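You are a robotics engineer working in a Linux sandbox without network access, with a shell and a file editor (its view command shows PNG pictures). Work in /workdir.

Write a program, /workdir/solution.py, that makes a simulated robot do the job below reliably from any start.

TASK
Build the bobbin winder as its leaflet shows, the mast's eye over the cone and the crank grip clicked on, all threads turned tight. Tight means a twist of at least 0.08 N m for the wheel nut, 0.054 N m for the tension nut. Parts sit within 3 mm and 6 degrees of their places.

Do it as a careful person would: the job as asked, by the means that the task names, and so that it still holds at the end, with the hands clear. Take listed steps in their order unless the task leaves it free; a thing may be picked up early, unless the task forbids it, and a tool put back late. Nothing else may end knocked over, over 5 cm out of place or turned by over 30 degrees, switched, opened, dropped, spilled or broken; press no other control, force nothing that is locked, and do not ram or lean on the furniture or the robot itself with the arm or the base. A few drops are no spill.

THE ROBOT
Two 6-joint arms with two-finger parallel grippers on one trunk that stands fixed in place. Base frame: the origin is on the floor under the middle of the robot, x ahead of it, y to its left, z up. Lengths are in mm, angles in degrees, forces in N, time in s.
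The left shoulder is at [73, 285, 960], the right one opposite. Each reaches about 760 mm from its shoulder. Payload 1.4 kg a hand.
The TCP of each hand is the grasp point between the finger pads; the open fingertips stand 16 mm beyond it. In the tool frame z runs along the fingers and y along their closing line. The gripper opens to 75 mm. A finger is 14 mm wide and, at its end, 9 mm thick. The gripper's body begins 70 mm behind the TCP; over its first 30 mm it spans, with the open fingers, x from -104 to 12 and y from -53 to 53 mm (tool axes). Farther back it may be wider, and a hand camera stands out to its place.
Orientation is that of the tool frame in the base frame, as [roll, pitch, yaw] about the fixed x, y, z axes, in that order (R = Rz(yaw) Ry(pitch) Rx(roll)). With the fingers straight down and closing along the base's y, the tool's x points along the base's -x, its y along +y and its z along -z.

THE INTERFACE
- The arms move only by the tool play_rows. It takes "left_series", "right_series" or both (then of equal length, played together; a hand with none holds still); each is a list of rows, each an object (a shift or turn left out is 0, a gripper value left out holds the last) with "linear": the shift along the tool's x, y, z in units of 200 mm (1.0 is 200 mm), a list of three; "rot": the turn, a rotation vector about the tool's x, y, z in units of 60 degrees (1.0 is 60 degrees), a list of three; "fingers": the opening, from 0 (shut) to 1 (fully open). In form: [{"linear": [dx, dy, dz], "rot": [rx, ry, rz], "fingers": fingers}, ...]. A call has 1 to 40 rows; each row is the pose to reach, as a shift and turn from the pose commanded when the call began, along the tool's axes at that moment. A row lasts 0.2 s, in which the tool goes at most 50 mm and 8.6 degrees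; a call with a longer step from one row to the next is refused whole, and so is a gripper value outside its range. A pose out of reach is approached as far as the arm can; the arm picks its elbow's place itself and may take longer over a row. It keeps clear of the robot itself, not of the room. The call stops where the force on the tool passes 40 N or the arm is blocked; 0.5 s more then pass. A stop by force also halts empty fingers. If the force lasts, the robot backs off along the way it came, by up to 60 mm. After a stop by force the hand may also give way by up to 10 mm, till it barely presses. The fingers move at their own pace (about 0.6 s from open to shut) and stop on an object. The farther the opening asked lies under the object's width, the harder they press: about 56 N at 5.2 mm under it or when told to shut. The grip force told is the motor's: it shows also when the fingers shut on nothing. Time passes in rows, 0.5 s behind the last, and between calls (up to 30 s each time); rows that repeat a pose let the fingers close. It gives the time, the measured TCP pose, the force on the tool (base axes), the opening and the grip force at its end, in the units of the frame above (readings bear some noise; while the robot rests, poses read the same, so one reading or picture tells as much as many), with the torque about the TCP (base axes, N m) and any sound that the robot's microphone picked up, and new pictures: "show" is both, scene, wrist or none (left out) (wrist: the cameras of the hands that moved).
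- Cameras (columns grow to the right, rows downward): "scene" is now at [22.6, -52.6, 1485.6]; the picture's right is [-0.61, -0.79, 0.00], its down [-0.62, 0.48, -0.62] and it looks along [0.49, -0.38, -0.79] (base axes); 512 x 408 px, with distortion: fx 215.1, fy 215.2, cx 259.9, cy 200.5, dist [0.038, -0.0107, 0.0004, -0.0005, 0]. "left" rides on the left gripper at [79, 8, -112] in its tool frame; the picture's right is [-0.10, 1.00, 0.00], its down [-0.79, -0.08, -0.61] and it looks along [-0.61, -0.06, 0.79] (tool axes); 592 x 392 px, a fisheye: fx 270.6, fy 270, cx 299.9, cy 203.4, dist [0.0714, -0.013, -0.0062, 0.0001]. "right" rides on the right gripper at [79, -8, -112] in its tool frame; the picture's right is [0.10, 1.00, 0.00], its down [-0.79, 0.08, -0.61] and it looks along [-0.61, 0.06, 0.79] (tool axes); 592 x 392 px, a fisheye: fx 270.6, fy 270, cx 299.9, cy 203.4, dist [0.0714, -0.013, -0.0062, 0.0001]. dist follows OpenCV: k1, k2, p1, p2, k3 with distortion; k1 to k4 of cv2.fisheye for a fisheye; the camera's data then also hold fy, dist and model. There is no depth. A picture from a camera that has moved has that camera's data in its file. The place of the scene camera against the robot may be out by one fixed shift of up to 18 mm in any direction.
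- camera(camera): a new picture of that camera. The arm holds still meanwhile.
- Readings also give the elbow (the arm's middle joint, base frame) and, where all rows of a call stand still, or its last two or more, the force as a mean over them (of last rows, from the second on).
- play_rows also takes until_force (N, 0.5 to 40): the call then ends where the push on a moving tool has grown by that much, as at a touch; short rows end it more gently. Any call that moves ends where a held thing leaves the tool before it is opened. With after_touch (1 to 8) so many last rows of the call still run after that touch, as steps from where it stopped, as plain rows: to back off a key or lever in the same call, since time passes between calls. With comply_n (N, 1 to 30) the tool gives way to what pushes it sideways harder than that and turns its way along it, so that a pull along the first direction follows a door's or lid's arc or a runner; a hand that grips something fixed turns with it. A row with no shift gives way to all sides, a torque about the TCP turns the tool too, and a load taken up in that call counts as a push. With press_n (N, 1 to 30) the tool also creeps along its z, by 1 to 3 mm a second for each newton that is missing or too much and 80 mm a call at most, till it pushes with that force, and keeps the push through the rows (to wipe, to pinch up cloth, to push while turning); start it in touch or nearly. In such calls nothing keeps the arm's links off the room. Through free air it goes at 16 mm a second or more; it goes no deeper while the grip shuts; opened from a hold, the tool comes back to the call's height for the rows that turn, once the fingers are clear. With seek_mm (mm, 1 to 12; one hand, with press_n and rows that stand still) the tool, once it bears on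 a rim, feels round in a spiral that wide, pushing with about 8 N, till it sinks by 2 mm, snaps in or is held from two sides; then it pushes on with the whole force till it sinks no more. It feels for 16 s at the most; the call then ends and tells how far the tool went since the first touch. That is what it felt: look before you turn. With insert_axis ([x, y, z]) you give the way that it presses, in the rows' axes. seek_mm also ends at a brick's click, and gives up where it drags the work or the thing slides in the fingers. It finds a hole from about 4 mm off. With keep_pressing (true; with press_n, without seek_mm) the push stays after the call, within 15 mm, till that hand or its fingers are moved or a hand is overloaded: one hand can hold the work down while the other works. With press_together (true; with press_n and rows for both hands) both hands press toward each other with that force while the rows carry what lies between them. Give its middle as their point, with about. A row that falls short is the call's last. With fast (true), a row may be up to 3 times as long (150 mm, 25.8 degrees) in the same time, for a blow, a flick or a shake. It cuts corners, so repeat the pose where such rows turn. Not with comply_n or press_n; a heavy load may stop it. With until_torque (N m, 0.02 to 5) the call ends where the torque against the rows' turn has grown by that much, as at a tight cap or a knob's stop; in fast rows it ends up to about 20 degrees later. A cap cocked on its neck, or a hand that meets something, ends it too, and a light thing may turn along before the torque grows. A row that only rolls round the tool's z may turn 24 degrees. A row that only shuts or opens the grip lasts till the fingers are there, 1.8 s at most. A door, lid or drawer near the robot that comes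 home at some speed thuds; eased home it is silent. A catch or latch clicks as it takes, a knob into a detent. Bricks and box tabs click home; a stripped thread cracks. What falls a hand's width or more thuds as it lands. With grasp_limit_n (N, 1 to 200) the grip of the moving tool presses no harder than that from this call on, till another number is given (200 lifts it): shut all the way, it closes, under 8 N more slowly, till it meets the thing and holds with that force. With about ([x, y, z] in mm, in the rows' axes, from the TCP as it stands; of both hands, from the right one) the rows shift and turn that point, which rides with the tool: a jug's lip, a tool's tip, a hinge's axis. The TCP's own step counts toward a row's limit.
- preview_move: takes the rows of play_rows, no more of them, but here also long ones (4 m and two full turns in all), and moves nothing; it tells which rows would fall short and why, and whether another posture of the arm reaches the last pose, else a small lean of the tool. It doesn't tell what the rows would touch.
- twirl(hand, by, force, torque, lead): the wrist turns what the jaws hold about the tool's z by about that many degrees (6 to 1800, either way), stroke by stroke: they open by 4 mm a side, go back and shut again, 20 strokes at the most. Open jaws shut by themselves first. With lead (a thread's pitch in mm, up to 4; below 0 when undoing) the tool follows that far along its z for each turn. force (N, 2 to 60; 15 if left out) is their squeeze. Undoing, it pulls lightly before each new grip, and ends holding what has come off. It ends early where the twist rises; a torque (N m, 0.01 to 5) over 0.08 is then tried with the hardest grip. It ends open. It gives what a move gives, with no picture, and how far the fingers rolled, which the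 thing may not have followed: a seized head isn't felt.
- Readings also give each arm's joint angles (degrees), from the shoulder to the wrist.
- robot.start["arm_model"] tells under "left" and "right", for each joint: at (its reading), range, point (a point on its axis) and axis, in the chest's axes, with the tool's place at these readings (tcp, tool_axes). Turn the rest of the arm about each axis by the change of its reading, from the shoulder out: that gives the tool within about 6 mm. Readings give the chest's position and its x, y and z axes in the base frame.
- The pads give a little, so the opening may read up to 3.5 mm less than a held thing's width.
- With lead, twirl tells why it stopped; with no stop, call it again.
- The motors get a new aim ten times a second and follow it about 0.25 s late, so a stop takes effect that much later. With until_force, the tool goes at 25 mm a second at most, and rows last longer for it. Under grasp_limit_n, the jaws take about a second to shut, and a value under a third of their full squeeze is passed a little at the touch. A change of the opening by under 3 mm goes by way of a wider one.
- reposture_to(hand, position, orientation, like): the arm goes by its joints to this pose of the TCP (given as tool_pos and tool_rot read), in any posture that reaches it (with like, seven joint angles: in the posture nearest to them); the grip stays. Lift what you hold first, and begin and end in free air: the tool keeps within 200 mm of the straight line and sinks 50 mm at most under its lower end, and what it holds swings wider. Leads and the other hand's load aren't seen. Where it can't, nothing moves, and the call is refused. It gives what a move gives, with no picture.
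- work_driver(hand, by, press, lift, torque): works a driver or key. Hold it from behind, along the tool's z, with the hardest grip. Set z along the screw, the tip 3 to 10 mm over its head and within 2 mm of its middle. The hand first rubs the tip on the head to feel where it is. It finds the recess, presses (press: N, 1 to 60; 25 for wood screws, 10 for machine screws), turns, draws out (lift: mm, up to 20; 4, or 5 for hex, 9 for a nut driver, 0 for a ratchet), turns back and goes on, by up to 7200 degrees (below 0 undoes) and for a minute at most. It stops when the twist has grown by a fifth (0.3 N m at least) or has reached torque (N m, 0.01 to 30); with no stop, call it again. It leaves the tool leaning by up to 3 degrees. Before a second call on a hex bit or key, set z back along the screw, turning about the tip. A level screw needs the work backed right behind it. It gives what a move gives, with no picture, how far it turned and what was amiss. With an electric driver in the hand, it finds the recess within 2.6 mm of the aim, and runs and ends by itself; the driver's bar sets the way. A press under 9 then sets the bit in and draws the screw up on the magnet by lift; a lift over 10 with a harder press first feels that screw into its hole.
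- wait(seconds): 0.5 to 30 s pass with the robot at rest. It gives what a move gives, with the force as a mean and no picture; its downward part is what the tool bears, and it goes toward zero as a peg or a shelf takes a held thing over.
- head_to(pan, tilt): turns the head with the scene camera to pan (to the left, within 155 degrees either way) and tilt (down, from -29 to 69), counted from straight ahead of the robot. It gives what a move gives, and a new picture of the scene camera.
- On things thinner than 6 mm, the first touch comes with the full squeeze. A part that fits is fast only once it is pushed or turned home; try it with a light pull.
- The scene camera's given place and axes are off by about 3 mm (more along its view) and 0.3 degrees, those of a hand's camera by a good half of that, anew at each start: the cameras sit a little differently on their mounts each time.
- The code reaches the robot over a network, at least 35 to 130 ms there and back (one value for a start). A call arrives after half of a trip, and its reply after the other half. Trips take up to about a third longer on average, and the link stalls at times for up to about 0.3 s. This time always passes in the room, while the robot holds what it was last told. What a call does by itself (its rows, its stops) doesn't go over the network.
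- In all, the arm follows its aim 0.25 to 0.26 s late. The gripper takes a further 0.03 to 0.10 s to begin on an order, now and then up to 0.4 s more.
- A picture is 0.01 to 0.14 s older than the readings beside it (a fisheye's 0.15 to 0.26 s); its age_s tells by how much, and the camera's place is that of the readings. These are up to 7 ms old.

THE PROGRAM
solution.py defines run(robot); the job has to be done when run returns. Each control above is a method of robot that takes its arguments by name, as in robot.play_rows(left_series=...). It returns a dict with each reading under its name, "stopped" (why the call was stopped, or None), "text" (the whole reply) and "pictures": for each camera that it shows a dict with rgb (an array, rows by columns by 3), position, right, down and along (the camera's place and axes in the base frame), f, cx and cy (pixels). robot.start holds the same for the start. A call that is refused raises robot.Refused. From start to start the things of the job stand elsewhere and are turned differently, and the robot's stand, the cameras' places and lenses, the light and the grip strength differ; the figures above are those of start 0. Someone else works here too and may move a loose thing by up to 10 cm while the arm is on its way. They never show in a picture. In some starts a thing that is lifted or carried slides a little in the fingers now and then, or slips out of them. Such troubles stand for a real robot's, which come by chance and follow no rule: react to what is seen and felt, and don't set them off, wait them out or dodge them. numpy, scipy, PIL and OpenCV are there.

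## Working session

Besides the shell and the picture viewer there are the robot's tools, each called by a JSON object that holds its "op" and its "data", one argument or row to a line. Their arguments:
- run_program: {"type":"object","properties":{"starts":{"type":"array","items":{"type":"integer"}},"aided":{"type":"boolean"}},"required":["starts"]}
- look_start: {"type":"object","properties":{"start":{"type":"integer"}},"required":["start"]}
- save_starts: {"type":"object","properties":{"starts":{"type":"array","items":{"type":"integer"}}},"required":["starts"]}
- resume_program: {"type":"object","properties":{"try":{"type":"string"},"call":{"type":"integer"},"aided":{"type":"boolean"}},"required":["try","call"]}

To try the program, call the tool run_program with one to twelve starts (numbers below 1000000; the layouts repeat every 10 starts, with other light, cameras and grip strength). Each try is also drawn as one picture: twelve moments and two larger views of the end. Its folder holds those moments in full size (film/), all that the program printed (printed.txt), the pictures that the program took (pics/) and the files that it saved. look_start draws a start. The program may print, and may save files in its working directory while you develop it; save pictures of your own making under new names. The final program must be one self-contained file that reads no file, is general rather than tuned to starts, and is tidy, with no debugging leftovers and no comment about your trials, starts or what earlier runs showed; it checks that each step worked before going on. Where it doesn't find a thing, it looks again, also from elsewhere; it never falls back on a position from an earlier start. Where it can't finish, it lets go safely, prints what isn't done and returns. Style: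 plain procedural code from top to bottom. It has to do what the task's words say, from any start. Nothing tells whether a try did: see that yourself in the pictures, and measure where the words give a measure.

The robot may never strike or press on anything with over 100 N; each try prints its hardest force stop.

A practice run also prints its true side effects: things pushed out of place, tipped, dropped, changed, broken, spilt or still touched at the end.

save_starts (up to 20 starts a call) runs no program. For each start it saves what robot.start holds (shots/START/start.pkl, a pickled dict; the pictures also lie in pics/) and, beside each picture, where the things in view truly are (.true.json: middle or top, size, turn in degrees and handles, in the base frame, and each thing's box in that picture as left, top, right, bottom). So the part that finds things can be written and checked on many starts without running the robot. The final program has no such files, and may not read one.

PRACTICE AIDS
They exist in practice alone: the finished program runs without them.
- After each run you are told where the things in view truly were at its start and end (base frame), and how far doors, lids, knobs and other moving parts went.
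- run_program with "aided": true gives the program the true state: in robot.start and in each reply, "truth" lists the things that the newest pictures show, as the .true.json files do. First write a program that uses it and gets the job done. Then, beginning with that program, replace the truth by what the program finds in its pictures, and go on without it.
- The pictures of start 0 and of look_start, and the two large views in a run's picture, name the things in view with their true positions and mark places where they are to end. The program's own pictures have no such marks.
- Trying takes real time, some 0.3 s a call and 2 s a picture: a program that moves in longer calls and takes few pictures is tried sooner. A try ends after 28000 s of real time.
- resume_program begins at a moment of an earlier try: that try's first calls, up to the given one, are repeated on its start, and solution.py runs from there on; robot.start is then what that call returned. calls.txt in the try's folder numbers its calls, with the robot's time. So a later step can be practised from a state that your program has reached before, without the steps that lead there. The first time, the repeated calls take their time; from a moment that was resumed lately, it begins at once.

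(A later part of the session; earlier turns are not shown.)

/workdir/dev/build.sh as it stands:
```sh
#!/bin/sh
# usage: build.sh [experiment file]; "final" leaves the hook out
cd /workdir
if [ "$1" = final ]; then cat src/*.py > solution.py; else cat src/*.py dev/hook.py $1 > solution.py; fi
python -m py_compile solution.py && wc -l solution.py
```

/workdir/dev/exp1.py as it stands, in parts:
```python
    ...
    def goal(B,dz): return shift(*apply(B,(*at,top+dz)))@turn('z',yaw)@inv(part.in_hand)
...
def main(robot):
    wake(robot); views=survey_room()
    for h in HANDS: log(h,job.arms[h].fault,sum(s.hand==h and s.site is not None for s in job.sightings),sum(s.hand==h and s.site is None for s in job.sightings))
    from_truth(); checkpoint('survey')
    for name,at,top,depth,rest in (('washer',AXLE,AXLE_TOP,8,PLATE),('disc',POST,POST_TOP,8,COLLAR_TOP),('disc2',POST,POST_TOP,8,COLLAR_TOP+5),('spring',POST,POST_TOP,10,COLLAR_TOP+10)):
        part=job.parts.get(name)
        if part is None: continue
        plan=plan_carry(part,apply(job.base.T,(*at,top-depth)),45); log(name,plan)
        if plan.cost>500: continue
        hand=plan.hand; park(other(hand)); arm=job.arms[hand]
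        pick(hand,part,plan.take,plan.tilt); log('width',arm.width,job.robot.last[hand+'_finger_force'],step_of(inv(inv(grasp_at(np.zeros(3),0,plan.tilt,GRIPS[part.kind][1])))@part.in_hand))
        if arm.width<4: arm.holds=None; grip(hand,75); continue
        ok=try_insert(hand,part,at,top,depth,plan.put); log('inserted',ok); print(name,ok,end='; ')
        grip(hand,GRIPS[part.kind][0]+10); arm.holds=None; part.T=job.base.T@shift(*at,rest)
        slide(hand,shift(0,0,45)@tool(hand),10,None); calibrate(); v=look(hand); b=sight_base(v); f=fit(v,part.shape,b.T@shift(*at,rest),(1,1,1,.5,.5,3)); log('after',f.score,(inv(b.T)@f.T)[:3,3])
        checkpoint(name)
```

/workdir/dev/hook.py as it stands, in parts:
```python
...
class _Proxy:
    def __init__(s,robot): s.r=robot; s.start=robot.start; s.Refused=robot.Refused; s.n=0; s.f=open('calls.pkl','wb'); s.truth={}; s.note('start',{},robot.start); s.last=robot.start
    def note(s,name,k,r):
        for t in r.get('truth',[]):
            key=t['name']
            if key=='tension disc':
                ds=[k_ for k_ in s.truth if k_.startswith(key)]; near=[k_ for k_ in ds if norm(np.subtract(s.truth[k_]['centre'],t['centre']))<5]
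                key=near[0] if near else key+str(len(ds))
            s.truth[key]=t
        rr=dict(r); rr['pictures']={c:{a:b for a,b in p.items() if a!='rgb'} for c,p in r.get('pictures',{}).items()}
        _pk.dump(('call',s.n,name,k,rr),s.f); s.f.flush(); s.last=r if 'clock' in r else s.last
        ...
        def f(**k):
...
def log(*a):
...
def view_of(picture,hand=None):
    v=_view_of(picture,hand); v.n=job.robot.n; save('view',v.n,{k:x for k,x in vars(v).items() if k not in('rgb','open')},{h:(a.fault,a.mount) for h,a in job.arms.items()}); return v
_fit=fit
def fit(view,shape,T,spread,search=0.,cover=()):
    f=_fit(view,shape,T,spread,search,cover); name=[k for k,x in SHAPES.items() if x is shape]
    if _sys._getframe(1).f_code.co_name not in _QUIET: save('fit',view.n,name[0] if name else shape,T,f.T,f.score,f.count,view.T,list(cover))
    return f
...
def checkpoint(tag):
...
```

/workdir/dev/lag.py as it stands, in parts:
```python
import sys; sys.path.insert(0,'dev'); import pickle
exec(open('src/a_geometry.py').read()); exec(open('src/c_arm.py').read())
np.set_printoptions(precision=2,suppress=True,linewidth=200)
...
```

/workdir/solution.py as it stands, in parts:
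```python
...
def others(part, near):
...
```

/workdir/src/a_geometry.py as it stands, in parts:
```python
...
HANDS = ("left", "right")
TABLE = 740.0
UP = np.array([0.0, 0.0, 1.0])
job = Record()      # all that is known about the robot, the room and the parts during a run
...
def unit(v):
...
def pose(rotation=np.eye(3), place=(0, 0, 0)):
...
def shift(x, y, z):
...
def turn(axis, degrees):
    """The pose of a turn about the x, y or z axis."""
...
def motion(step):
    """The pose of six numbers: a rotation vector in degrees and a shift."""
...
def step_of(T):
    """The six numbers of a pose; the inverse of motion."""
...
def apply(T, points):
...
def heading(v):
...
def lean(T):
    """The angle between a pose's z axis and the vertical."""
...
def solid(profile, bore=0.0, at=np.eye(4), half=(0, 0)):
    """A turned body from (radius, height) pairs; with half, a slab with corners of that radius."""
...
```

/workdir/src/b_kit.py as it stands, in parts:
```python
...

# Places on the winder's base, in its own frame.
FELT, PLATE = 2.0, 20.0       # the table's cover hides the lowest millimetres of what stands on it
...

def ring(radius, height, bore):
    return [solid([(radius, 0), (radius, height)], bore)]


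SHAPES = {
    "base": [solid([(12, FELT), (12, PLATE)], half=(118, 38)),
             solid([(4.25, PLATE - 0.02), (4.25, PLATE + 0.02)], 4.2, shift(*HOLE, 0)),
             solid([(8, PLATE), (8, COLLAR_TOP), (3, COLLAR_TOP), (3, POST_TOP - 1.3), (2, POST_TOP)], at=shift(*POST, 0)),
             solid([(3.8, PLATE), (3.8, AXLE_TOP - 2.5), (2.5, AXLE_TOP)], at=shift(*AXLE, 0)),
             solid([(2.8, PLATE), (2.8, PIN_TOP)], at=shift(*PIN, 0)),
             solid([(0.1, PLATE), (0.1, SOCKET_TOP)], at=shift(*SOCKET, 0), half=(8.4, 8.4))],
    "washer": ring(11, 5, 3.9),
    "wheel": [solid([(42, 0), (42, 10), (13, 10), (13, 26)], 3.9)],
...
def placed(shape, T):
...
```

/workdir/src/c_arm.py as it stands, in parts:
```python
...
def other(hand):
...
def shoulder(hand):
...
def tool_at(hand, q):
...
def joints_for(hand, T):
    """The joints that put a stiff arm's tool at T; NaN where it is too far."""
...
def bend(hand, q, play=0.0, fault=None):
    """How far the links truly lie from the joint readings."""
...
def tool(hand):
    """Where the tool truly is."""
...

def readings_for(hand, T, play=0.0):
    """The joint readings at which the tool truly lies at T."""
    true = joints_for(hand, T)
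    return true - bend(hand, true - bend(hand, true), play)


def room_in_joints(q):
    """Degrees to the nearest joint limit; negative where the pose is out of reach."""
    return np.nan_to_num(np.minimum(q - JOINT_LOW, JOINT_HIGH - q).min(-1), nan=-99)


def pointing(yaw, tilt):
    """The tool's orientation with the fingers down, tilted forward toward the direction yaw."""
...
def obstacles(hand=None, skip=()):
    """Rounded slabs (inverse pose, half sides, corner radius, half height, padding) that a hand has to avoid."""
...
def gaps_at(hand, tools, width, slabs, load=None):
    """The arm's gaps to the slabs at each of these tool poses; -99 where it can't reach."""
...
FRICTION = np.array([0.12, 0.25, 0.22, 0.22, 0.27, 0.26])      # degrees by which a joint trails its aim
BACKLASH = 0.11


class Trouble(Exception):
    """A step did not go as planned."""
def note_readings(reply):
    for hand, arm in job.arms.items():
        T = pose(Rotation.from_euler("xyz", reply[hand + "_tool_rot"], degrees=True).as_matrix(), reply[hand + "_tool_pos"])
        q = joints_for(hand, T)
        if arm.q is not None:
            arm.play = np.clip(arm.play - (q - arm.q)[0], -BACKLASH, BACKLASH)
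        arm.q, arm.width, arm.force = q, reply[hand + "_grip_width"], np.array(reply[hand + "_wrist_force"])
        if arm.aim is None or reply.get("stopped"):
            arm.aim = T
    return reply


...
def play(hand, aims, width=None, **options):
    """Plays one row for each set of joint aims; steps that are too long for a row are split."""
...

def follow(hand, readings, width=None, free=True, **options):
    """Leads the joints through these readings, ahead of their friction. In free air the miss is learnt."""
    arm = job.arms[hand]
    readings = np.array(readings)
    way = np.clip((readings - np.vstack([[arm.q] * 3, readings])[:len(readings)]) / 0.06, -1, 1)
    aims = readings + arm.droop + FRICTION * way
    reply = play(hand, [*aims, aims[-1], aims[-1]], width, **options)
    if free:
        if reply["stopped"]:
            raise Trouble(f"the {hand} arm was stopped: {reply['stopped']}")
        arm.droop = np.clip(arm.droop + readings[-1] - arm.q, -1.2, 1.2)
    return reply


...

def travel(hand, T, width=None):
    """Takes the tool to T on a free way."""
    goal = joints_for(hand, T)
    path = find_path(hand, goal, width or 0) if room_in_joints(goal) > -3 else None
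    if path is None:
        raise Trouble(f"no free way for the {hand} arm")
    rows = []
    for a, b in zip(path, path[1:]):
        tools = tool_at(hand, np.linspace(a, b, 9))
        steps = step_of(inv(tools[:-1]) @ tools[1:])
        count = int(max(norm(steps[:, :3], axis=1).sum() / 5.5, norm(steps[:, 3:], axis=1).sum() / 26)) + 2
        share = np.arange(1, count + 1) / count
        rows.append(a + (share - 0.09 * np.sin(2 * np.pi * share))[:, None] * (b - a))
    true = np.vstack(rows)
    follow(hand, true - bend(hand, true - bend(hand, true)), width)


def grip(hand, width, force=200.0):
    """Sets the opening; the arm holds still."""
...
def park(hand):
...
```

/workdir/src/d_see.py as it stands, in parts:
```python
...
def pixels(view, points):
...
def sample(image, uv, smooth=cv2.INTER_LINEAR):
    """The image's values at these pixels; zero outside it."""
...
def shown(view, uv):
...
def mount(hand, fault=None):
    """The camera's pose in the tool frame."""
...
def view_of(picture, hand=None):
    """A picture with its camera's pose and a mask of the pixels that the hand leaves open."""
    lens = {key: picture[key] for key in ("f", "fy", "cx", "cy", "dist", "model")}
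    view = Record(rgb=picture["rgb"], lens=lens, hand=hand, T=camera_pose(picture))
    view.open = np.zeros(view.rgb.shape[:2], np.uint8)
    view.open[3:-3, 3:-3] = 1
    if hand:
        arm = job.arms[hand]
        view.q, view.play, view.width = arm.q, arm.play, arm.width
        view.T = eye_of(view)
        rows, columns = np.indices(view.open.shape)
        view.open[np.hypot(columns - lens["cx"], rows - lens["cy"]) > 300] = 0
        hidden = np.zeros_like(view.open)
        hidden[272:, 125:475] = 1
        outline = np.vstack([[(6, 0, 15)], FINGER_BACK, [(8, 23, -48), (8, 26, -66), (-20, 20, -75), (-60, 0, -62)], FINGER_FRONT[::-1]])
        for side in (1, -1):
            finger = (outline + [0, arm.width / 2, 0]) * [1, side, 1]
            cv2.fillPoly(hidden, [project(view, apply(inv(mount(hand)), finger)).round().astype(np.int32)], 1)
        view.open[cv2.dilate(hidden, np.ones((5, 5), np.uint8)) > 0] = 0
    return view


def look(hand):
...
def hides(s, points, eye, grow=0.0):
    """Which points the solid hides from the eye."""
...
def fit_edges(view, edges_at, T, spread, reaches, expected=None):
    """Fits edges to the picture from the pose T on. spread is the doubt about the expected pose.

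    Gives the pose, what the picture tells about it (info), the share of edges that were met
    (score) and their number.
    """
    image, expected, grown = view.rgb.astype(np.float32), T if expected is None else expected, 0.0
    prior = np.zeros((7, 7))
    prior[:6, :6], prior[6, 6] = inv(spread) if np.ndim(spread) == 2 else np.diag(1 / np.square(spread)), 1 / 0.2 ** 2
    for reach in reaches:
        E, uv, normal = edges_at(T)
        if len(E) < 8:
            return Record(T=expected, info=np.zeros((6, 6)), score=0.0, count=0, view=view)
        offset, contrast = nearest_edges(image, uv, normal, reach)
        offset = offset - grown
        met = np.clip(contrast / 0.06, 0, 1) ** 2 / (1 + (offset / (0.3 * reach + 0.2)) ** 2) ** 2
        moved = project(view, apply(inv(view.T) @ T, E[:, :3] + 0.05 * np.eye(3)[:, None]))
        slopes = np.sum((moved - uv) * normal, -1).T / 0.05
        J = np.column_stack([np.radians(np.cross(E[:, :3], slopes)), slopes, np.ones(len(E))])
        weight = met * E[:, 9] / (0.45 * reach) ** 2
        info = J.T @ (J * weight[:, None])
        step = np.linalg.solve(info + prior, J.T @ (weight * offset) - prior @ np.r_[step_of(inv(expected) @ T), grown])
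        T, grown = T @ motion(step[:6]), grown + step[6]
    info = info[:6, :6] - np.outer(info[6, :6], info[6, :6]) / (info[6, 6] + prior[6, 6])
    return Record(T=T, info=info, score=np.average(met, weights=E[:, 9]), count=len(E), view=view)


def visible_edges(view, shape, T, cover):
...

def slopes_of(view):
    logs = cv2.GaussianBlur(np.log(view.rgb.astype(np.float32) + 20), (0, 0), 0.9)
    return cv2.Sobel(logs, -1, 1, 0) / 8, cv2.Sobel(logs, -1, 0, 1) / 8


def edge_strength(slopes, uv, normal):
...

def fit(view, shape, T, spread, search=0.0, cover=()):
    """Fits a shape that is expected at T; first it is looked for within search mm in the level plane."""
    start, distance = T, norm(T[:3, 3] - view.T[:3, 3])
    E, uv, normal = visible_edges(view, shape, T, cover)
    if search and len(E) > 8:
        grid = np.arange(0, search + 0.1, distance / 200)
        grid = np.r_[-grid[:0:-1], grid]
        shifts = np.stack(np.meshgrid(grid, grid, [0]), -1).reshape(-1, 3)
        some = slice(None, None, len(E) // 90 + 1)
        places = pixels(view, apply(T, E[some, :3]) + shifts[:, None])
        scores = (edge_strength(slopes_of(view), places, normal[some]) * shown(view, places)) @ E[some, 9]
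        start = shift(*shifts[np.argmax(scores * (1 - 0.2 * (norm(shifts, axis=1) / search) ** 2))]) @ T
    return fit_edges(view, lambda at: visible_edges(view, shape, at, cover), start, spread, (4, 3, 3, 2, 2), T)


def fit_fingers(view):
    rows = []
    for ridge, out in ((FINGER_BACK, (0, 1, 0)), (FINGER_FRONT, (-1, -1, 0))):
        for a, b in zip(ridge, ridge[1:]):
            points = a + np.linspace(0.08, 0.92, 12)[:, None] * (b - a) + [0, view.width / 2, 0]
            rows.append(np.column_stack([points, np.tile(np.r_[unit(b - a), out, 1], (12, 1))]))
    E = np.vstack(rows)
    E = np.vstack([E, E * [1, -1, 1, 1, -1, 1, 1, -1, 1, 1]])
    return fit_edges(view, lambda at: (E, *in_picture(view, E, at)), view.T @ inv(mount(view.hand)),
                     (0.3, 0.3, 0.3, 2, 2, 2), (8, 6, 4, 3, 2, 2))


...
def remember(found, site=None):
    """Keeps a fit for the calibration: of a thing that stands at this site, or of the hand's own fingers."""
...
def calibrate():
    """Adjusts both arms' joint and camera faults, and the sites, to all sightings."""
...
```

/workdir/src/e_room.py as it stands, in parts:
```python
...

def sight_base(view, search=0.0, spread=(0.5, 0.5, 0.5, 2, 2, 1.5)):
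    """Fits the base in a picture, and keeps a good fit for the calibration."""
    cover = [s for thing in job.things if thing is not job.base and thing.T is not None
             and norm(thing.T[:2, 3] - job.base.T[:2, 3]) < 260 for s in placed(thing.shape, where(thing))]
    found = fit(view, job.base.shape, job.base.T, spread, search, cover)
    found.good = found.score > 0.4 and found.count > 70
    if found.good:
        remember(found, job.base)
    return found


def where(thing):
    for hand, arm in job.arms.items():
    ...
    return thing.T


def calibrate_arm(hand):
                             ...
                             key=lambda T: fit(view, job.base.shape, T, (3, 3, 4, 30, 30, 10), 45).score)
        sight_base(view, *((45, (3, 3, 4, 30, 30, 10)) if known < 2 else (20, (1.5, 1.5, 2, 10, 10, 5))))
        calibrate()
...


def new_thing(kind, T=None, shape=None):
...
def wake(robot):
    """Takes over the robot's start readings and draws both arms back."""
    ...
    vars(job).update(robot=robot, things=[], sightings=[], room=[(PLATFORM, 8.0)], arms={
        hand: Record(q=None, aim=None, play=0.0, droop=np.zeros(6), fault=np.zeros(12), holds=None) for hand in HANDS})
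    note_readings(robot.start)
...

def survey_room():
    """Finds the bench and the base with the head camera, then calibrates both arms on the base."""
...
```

View /workdir/out/a.png

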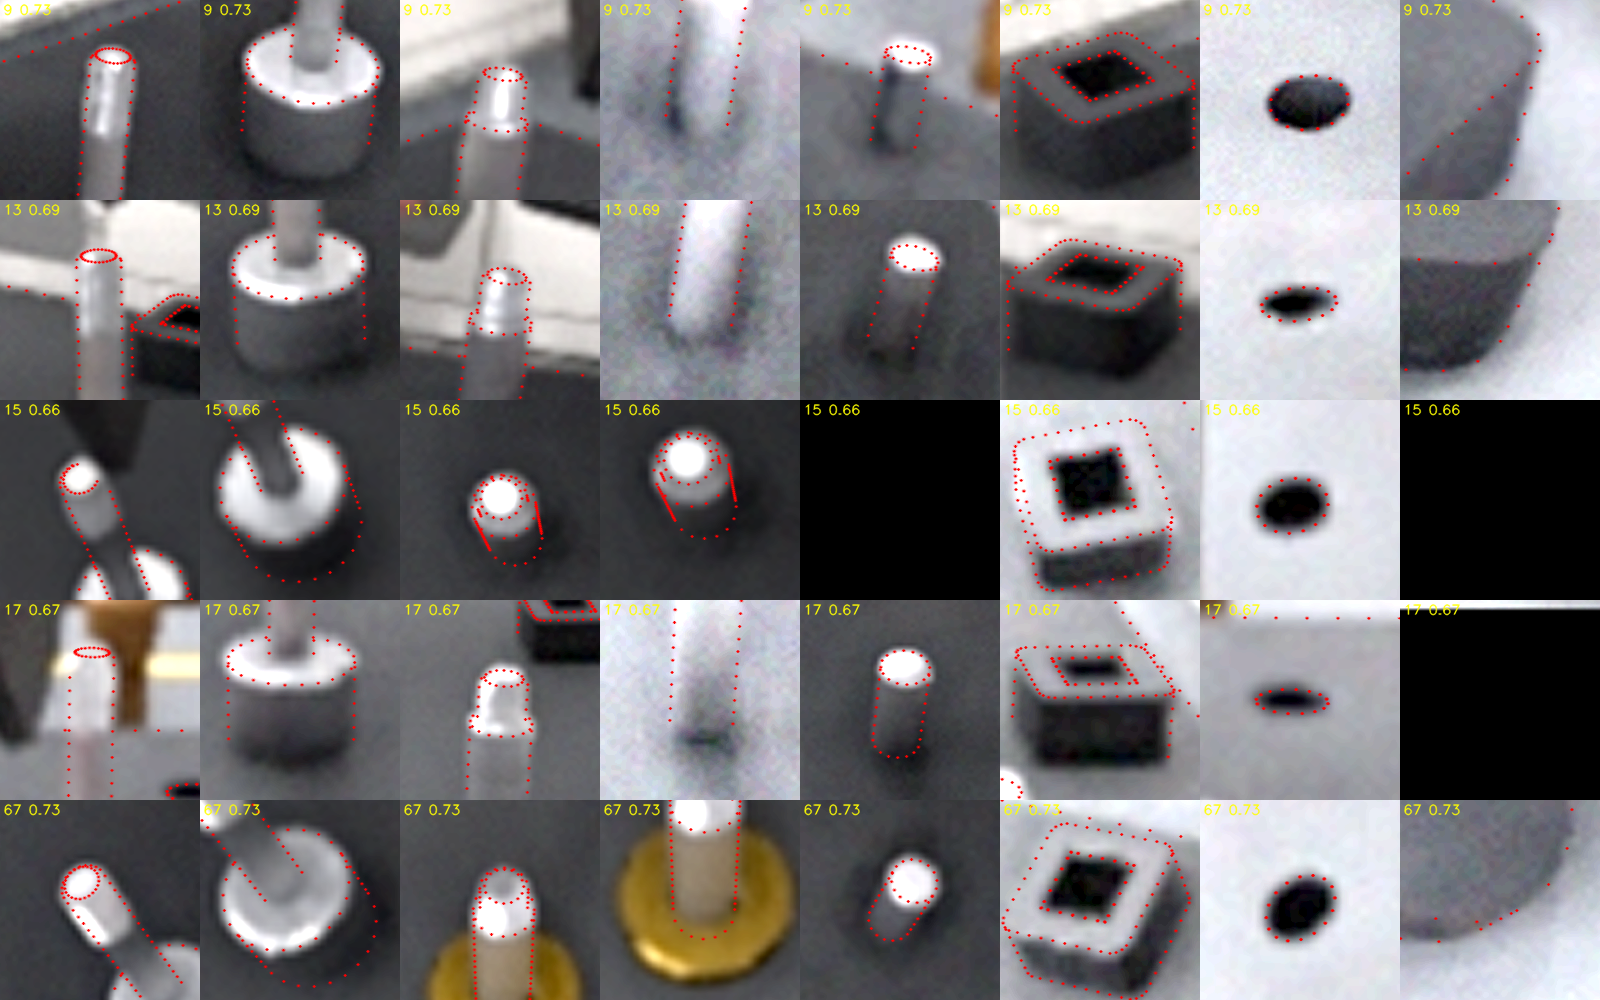

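```bash
cd /workdir && python - <<'E'
s=open('src/b_kit.py').read()
a=s.index("# Places on the winder"); b=s.index("def ring")
s=s[:a]+'''FELT = 2.4      # the table's cover hides this much of what stands on it

# Places on the winder's base, in its own frame.
PLATE = 20.0
AXLE, PIN, POST, HOLE, SOCKET = (52.0, 0.0), (108.2, 0.0), (-25.0, -25.0), (-95.0, -5.0), (-40.0, 33.0)
AXLE_TOP, PIN_TOP, POST_TOP, COLLAR_TOP, SOCKET_TOP = 57.0, 33.0, 64.2, 31.8, 30.0
CRANK = 30.0


'''+s[b:]
a=s.index('    "base":'); b=s.index('    "washer"')
s=s[:a]+'''    "base": [solid([(12.4, FELT), (12.4, PLATE)], half=(117.6, 37.6)),
             solid([(4.65, PLATE - 0.02), (4.65, PLATE + 0.02)], 4.6, shift(*HOLE, 0)),
             solid([(8, PLATE), (8, COLLAR_TOP), (2.8, COLLAR_TOP), (2.8, POST_TOP - 0.6), (2.2, POST_TOP)], at=shift(*POST, 0)),
             solid([(4, PLATE), (4, 51), (3, 51), (3, AXLE_TOP - 0.6), (2.4, AXLE_TOP)], at=shift(*AXLE, 0)),
             solid([(2.9, PLATE), (2.9, PIN_TOP)], at=shift(*PIN, 0)),
             solid([(2, PLATE), (2, SOCKET_TOP)], at=shift(*SOCKET, 0), half=(6.7, 6.7)),
             solid([(0.2, SOCKET_TOP - 0.02), (0.2, SOCKET_TOP + 0.02)], 0.1, shift(*SOCKET, 0), half=(4.4, 4.4))],
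'''+s[b:]
s+='''

def above_felt(shape, T):
    """The shape without the foot that the table's cover hides."""
    hidden = TABLE + FELT - T[2, 3]
    if hidden <= 0 or lean(T) > 10:
        return shape
    return [Record(**{**vars(s), "z": np.maximum(s.z, min(hidden, FELT))}) for s in shape if s.z[-1] > FELT]
'''
open('src/b_kit.py','w').write(s)

s=open('src/c_arm.py').read()
a=s.index("def follow("); b=s.index("def travel(")
s=s[:a]+'''def follow(hand, true, width=None):
    """Leads the links through these angles in free air, ahead of their friction, and learns from the miss."""
    arm = job.arms[hand]
    readings = true - bend(hand, true - bend(hand, true))
    way = np.clip((readings[-1] - np.vstack([[arm.q] * 3, readings])[-4]) / 0.12, -1, 1)
    slack = np.r_[BACKLASH * way[0], 0, 0, 0, 0, 0]
    lead = arm.droop + FRICTION * way + slack
    share = np.minimum(np.arange(1, len(readings) + 1) / min(len(readings), 3), 1)[:, None]
    aims = readings + arm.lead + share * (lead - arm.lead)
    reply = play(hand, [*aims, aims[-1]], width)
    if reply["stopped"]:
        raise Trouble(f"the {hand} arm was stopped: {reply['stopped']}")
    arm.goal, arm.lead = tool_at(hand, true[-1]), lead
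    arm.droop = np.clip(arm.droop + 0.6 * (readings[-1] + slack - arm.q), -1.2, 1.2)


def line(hand, start, end, step):
    """Joints along the straight way between two tool poses, about step mm apart."""
    turning, moving = step_of(inv(start) @ end)[:3], end[:3, 3] - start[:3, 3]
    count = int(max(norm(moving) / step, norm(turning) / (0.25 * step + 1))) + 1
    share = np.arange(1, count + 1)[:, None] / count
    true = joints_for(hand, pose(place=share * moving) @ start @ motion(share * np.r_[turning, 0, 0, 0]))
    if not np.all(room_in_joints(true) > -4):
        raise Trouble(f"the {hand} arm can't reach that far")
    return true


def slide(hand, T, step=12.0, width=None):
    follow(hand, line(hand, tool(hand), T, step), width)


def arrive(hand, T, within=1.0, tries=3, rise=6.0, width=None):
    """Comes down to T, each time the same way, so that the joints' friction repeats and is learnt."""
    for _ in range(tries):
        above = shift(0, 0, rise) @ T
        up, down = line(hand, tool(hand), above, 8), line(hand, above, T, rise / 2.5)
        follow(hand, np.vstack([up[:-1], [up[-1] + SWERVE] * 2, down + SWERVE * np.linspace(0.6, 0, len(down))[:, None]]), width)
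        if norm(tool(hand)[:3, 3] - T[:3, 3]) < within:
            return


def press(hand, T, step=2.5, width=None, **options):
    """Goes on from the last goal to T, whatever the tool meets; the soft arm presses about 0.55 N per mm."""
    arm = job.arms[hand]
    true = line(hand, arm.goal, T, step)
    aims = true - bend(hand, true - bend(hand, true)) + arm.lead
    arm.goal = T
    return play(hand, [*aims, aims[-1]], width, **options)


def relax(hand):
    """Stops pressing."""
    arm = job.arms[hand]
    arm.lead = arm.droop
    press(hand, tool(hand), 8)


'''+s[b:]
s=s.replace("""    true = np.vstack(rows)
    follow(hand, true - bend(hand, true - bend(hand, true)), width)""","""    follow(hand, np.vstack(rows), width)""")
s=s.replace("BACKLASH = 0.11\n","BACKLASH = 0.11\nSWERVE = np.array([0.45, 0, 0, 0, -0.9, 0.8])\n")
s=s.replace("            arm.aim = T\n","            arm.aim, arm.goal, arm.lead = T, tool(hand), np.zeros(6)\n")
a=s.index("def readings_for"); b=s.index("def room_in_joints"); s=s[:a]+s[b:]
open('src/c_arm.py','w').write(s)

s=open('src/d_see.py').read()
a=s.index("def fit(view"); b=s.index("def fit_fingers")
s=s[:a]+'''def fit(view, shape, T, spread, search=0.0, cover=(), guesses=(np.eye(4),)):
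    """Fits a shape that is expected at T. Each guess about it is first shifted by up to search mm on the level."""
    starts, distance = [(0, T)], norm(T[:3, 3] - view.T[:3, 3])
    if search:
        grid = np.arange(0, search + 0.1, distance / 200)
        grid = np.r_[-grid[:0:-1], grid]
        shifts = np.stack(np.meshgrid(grid, grid, [0]), -1).reshape(-1, 3)
        for start in T @ np.array(guesses):
            E, _, normal = visible_edges(view, shape, start, cover)
            some = slice(None, None, len(E) // 110 + 1)
            if len(E) > 8:
                places = pixels(view, apply(start, E[some, :3]) + shifts[:, None])
                scores = (edge_strength(view, places, normal[some]) * shown(view, places)) @ E[some, 9] / E[some, 9].sum()
                scores *= 1 - 0.2 * (norm(shifts, axis=1) / search) ** 2
                starts.append((scores.max(), shift(*shifts[np.argmax(scores)]) @ start))
    reaches = (7, 5, 4, 3, 3, 2, 2) if len(guesses) > 1 else (4, 3, 3, 2, 2)
    return max((fit_edges(view, lambda at: visible_edges(view, shape, at, cover), start, spread, reaches, T)
                for _, start in sorted(starts, key=lambda s: -s[0])[:min(len(guesses), 4)]), key=lambda found: found.score)


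'''+s[b:]
a=s.index("def slopes_of"); b=s.index("def fit(view")
s=s[:a]+'''def edge_strength(view, uv, normal):
    across = sample(view.slopes[0], uv) * normal[..., :1] + sample(view.slopes[1], uv) * normal[..., 1:]
    return np.minimum(norm(across, axis=-1), 0.1)


'''+s[b:]
s=s.replace("""    view.open = np.zeros(view.rgb.shape[:2], np.uint8)
""","""    logs = cv2.GaussianBlur(np.log(view.rgb.astype(np.float32) + 20), (0, 0), 0.9)
    view.slopes = cv2.Sobel(logs, -1, 1, 0) / 8, cv2.Sobel(logs, -1, 0, 1) / 8
    view.open = np.zeros(view.rgb.shape[:2], np.uint8)
""")
s=s.replace("1 / 0.2 ** 2","1 / 0.3 ** 2")
open('src/d_see.py','w').write(s)

s=open('src/e_room.py').read()
a=s.index("def sight_base"); b=s.index("def where")
s=s[:a]+'''def others(thing, near, reach=260):
    """The solids of the other things round a place."""
    return [s for t in job.things if t is not thing and t.T is not None and norm(where(t)[:2, 3] - near[:2]) < reach
            for s in placed(t.shape, where(t))]


def sight_base(view, search=0.0):
    """Fits the base in a picture, widening the search as needed, and keeps a good fit for the calibration."""
    base, cover = job.base, others(job.base, job.base.T[:3, 3])
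    found = fit(view, base.shape, base.T, (0.6, 0.6, 0.6, 3, 3, 2), 0, cover)
    if search > 0 or found.score < 0.55:
        wide = [turn("z", a) @ shift(0, 0, z) for a in (-6, -3, 0, 3, 6) for z in (-12, 0, 12)]
        again = fit(view, base.shape, base.T, (3, 3, 4, 30, 30, 12), search or 8, cover, wide if search else wide[7:8])
        found = again if again.score > found.score + 0.02 else found
    found.good = found.score > 0.5 and found.count > 70
    if found.good:
        remember(found, base)
    return found


'''+s[b:]
s=s.replace("""        sight_base(view, *((45, (3, 3, 4, 30, 30, 10)) if known < 2 else (20, (1.5, 1.5, 2, 10, 10, 5))))""","""        sight_base(view, 45 if known < 2 else 20)""")
s=s.replace("droop=np.zeros(6), fault","droop=np.zeros(6), fault")
open('src/e_room.py','w').write(s)

s=open('dev/hook.py').read()
s=s.replace("def fit(view,shape,T,spread,search=0.,cover=()):\n    f=_fit(view,shape,T,spread,search,cover)","def fit(view,shape,T,spread,search=0.,cover=(),guesses=(np.eye(4),)):\n    f=_fit(view,shape,T,spread,search,cover,guesses)")
s=s.replace("if k not in('rgb','open')","if k not in('rgb','open','slopes')")
s=s.replace("name=[k for k,x in SHAPES.items() if x is shape]","name=[k for k,x in SHAPES.items() if x is shape]; f.name=name")
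open('dev/hook.py','w').write(s)
E
cat > src/g_handle.py <<'E'

# ------------------------------------------------------------------ picking and placing

# For each kind: the width where it is held, the height of the fingers' lowest corner over its foot, the squeeze.
GRIPS = {"washer": (22, -2, 56), "wheel": (26, 13, 56), "wheel nut": (22, 2, 56), "crank grip": (17, 17, 56),
         "spindle": (18, 13, 56), "tyre": (27, 2, 56), "bobbin": (20, 2, 56), "disc": (26, -2, 56),
         "spring": (11, 5, 56), "tension nut": (18, 2, 56), "rod": (6, 55, 56), "seat": (20, 11, 56), "cone": (27, 62, 56)}
TILTS, TURNS = np.meshgrid(np.arange(0, 61, 5.0), np.arange(-100, 101, 10.0), indexing="ij")


def grasp_at(foot, yaw, tilt, low):
    """The tool pose at which the fingertips straddle an upright part, down to low above its foot."""
    height = low + 7 * (np.cos(np.radians(tilt)) + abs(np.sin(np.radians(tilt))))
    return pose(place=foot + np.multiply.outer(height, UP)) @ pointing(yaw, tilt) @ shift(0, 0, -9)


def rate_grasps(hand, foot, part, opening, rise, slabs):
    """The cost of holding the part at this place for each tilt and turn; also the yaws."""
    yaws = heading(foot - shoulder(hand)) + TURNS
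    tools = shift(0, 0, np.array([2, 0.4 * rise, rise])[:, None, None]) @ grasp_at(foot, yaws, TILTS, GRIPS[part.kind][1])
    gaps = gaps_at(hand, tools, opening, slabs).min(0)
    cost = np.sum(np.maximum(12 - gaps, 0) ** 2, -1) / 12 + 1000 * (gaps.min(-1) < 1)
    cost += np.maximum(10 - room_in_joints(joints_for(hand, tools)).min(0), 0) + (TURNS / 35) ** 2
    return cost, yaws


def plan_carry(part, goal, rise):
    """The hand, the tilt and the two yaws with which the part is best taken from where it stands to goal."""
    width, slabs, plans = GRIPS[part.kind][0], obstacles(skip=[part]), []
    for hand in HANDS:
        take, take_yaws = rate_grasps(hand, part.T[:3, 3], part, width + 14, 45, slabs)
        put, put_yaws = rate_grasps(hand, goal, part, width + 8, rise, slabs)
        costs = take.min(1) + put.min(1) + (TILTS[:, 0] / 18) ** 2
        i = np.argmin(costs)
        plans.append(Record(cost=costs[i], hand=hand, tilt=TILTS[i, 0],
                            take=take_yaws[i, np.argmin(take[i])], put=put_yaws[i, np.argmin(put[i])]))
    return min(plans, key=lambda plan: plan.cost)


def sight_standing(view, part, search):
    """Corrects the place of an upright part; its height is kept."""
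    found = fit(view, above_felt(part.shape, part.T), part.T, (0.4, 0.4, 0.4, search, search, 0.3), search, others(part, part.T[:3, 3]))
    part.T = shift(*(found.T - part.T)[:2, 3], 0) @ part.T
    return found


def pick(hand, part, yaw, tilt):
    """Takes an upright part."""
    arm, (width, low, squeeze) = job.arms[hand], GRIPS[part.kind]
    part.T = shift(*part.T[:3, 3]) @ turn("z", yaw)
    travel(hand, shift(0, 0, 45) @ grasp_at(part.T[:3, 3], yaw, tilt, low), 75)
    sight_standing(look(hand), part, 12)
    slide(hand, shift(0, 0, 14) @ grasp_at(part.T[:3, 3], yaw, tilt, low), 12, width + 14)
    for _ in range(3):
        arrive(hand, grasp_at(part.T[:3, 3], yaw, tilt, low), 1.0, 2)
        sight_standing(look(hand), part, 3)
        if norm((tool(hand) - grasp_at(part.T[:3, 3], yaw, tilt, low))[:3, 3]) < 1.3:
            break
    before = inv(tool(hand)) @ part.T
    grip(hand, 0, squeeze)
    before[1, 3] = 0
    part.in_hand = part.grasped = before
    arm.holds = part
    slide(hand, shift(0, 0, 45) @ tool(hand), 10)


def ray_in(part, hand):
    """The direction from the hand's camera to the held part's foot, in the part's frame."""
    return unit(-(inv(part.grasped) @ mount(hand))[:3, 3])


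def sight_held(view, part):
    """Corrects the place of a part in the hand. How far it is from the camera hardly shows, and is kept."""
    ray, spread = ray_in(part, view.hand), np.diag(np.square([0.5, 1.0, 0.5, 1.5, 1.5, 1.5]))
    spread[3:, 3:] -= (1.5 ** 2 - 0.25 ** 2) * np.outer(ray, ray)
    found = fit(view, part.shape, tool(view.hand) @ part.grasped, spread)
    part.in_hand = inv(tool(view.hand)) @ found.T
    return found


def thread_on(hand, part, mouth, yaw, depth):
    """Finds the fit whose mouth is at this place of the base with the held part's foot, and enters by depth."""
    arm = job.arms[hand]

    def measure(tag):
        view = look(hand)
        place = apply(sight_base(view).T, mouth)
        sight_held(view, part)
        miss = where(part)[:3, 3] - place
        trace(tag, hand, part, mouth, miss)
        return place, miss

    def over(place, height):
        upright = pose(part.grasped[:3, :3], part.in_hand[:3, 3])
        return shift(*place + height * UP) @ turn("z", yaw) @ inv(upright)

    travel(hand, over(apply(job.base.T, mouth), 20))
    place, miss = measure("hover")
    for attempt in range(6):
        for _ in range(5):
            arrive(hand, over(place, 3), 0.8, 2)
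            place, miss = measure("near")
            if norm(miss[:2]) < 0.7:
                break
        press(hand, shift(0, 0, -miss[2] - depth - 1) @ arm.goal)
        place, miss = measure("down")
        if miss[2] < -0.6 * depth and norm(miss[:2]) < 3:
            return True
        ray = ray_in(part, hand)
        if abs(miss[2]) < 4:
            part.grasped = part.grasped @ shift(*ray * (-miss[2] - 0.3) / ray[2])
            part.in_hand = part.in_hand @ shift(*ray * (-miss[2] - 0.3) / ray[2])
    return False
E
cat > dev/aid.py <<'E'
NAMES={'washer':'thrust washer','wheel':'drive wheel','wheel nut':'wheel nut','crank grip':'crank grip','spindle':'winder spindle','tyre':'rubber tyre','bobbin':'plastic bobbin','disc':'tension disc0','disc2':'tension disc1','spring':'tension spring','tension nut':'tension nut','rod':'cone rod','seat':'cone seat','cone':'winding cone'}
def true_base():
    b=job.robot.truth['winder base']; return shift(*b['centre'][:2],TABLE)@turn('z',b['yaw'])
def from_truth():
    tr=job.robot.truth; off=job.base.T@inv(true_base()); log('base off',step_of(inv(true_base())@job.base.T))
    job.parts={}
    for k,n in NAMES.items():
        if n in tr: t=tr[n]; job.parts[k]=new_thing(k.rstrip('2'),off@shift(*t['centre'][:2],t['foot_top_z'][0]))
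        else: log('no truth for',n)
def true_of(part,near=None):
    n=NAMES.get(part.kind,'thread mast').rstrip('0'); off=true_base()@inv(job.base.T); p=apply(off,where(part)[:3,3])
    ts=[t for t in job.robot.newest if t['name']==n]
    if not ts: return None
    t=min(ts,key=lambda t:norm(np.array(t['centre'])-p)); return np.r_[apply(inv(true_base()),t['centre'])-[0,0,t['size'][2]/2],t['tilt'],t['yaw']]
def trace(tag,hand,part,mouth,miss):
    t=true_of(part); R=job.base.T[:3,:3]
    log(' ',tag,'miss',(miss@R).round(1),'true',None if t is None else (t-np.r_[mouth,0,0]).round(1),'lean',round(lean(where(part)),1),'slip',step_of(inv(part.grasped)@part.in_hand)[3:].round(1),'F',job.arms[hand].force)
E
python - <<'E'
s=open('/workdir/dev/hook.py').read()
s=s.replace("    def note(s,name,k,r):\n","    def note(s,name,k,r):\n        if r.get('truth'): s.newest=r['truth']\n")
open('/workdir/dev/hook.py','w').write(s)
s=open('/workdir/dev/build.sh').read().replace("dev/hook.py $1","dev/hook.py dev/aid.py $1"); open('/workdir/dev/build.sh','w').write(s)
E
cat > dev/exp3.py <<'E'
def put(name,at,top,depth,rest,stop):
    part=job.parts[name]; plan=plan_carry(part,apply(job.base.T,(*at,stop)),top-stop+25); log(name,plan)
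    hand=plan.hand; park(other(hand)); arm=job.arms[hand]
    pick(hand,part,plan.take,plan.tilt); log('width',arm.width,job.robot.last[hand+'_finger_force'])
    if arm.width<4: arm.holds=None; grip(hand,75); return
    ok=thread_on(hand,part,(*at,top),plan.put,depth); log('inserted',ok); print(name,ok,end='; ')
    press(hand,shift(0,0,stop-apply(inv(job.base.T),where(part)[:3,3])[2])@tool(hand),4); v=look(hand); trace('low',hand,part,(*at,rest),where(part)[:3,3]-apply(sight_base(v).T,(*at,rest)))
    relax(hand); grip(hand,GRIPS[part.kind][0]+10); arm.holds=None; part.T=job.base.T@shift(*at,rest)
    slide(hand,shift(0,0,45)@tool(hand),10,None); calibrate(); v=look(hand); b=sight_base(v); f=fit(v,part.shape,b.T@shift(*at,rest),(1,1,1,.5,.5,3)); log('after',f.score,(inv(b.T)@f.T)[:3,3],true_of(part))
    checkpoint(name)
def main(robot):
    wake(robot); views=survey_room()
    for h in HANDS: log(h,job.arms[h].fault,sum(s.hand==h and s.site is not None for s in job.sightings),sum(s.hand==h and s.site is None for s in job.sightings))
    from_truth(); checkpoint('survey')
    put('washer',AXLE,AXLE_TOP,9,20,24); put('wheel',AXLE,AXLE_TOP,9,25,24)
    put('disc',POST,POST_TOP,6,32,32); put('disc2',POST,POST_TOP,6,37,40); put('spring',POST,POST_TOP,6,42,42)
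    put('spindle',PIN,PIN_TOP,6,20,19)
E
dev/build.sh dev/exp3.py
```

```text
1197 solution.py
```

{"op": "run_program", "data": {
  "starts": [23],
  "aided": true
}}

```text
start 23: the program ran to its end; ended at 368 s after 246 calls; force stops 0; side effects: none; picture: runs/011_start23/film.png
truly, at the start (base frame, mm): winder base middle [487.0, -197.0, 772.0], turned -90.0 degrees; thrust washer middle [340.0, -14.0, 755.0], turned -81.0 degrees; drive wheel middle [343.0, -314.0, 753.0], turned -98.0 degrees; winder spindle middle [208.0, -16.0, 758.0], turned 98.0 degrees; rubber tyre middle [215.0, -149.0, 744.0], turned 131.0 degrees; plastic bobbin middle [262.0, -315.0, 746.0], turned 50.0 degrees; tension disc middle [349.0, -73.0, 755.0], turned -81.0 degrees; tension disc middle [358.0, -133.0, 755.0], turned -81.0 degrees; tension spring middle [247.0, -240.0, 748.0], turned 157.0 degrees; cone rod middle [490.0, -403.0, 788.0], turned -89.0 degrees; cone seat middle [313.0, -211.0, 754.0], turned 174.0 degrees; winding cone middle [288.0, -473.0, 788.0], turned 137.0 degrees; thread mast middle [428.0, -465.0, 748.0], turned -136.0 degrees; wheel nut middle [352.0, 73.0, 745.0], turned -74.0 degrees; crank grip middle [474.0, -4.0, 757.0], turned 34.0 degrees; tension nut middle [213.0, -345.0, 745.0], turned 145.0 degrees
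truly, at the end (base frame, mm): winder base middle [487.0, -197.0, 772.0], turned -90.0 degrees; drive wheel middle [487.0, -249.0, 778.0], turned -88.0 degrees; winder spindle middle [487.0, -305.0, 779.0], turned -6.0 degrees; rubber tyre middle [215.0, -149.0, 744.0], turned 131.0 degrees; plastic bobbin middle [262.0, -315.0, 746.0], turned 50.0 degrees; tension disc middle [462.0, -172.0, 775.0], turned -101.0 degrees; tension disc middle [461.0, -172.0, 780.0], turned -83.0 degrees; tension spring middle [465.0, -180.0, 790.0], turned -161.0 degrees; cone rod middle [490.0, -403.0, 788.0], turned -89.0 degrees; cone seat middle [313.0, -211.0, 754.0], turned 174.0 degrees; winding cone middle [288.0, -473.0, 788.0], turned 137.0 degrees; thread mast middle [428.0, -465.0, 748.0], turned -136.0 degrees; wheel nut middle [352.0, 73.0, 745.0], turned -74.0 degrees; crank grip middle [474.0, -4.0, 757.0], turned 34.0 degrees; tension nut middle [213.0, -345.0, 745.0], turned 145.0 degrees; rod block middle [491.0, -428.0, 751.0], turned -89.0 degrees
washer True; wheel True; disc True; disc2 True; spring False; spindle True;
```

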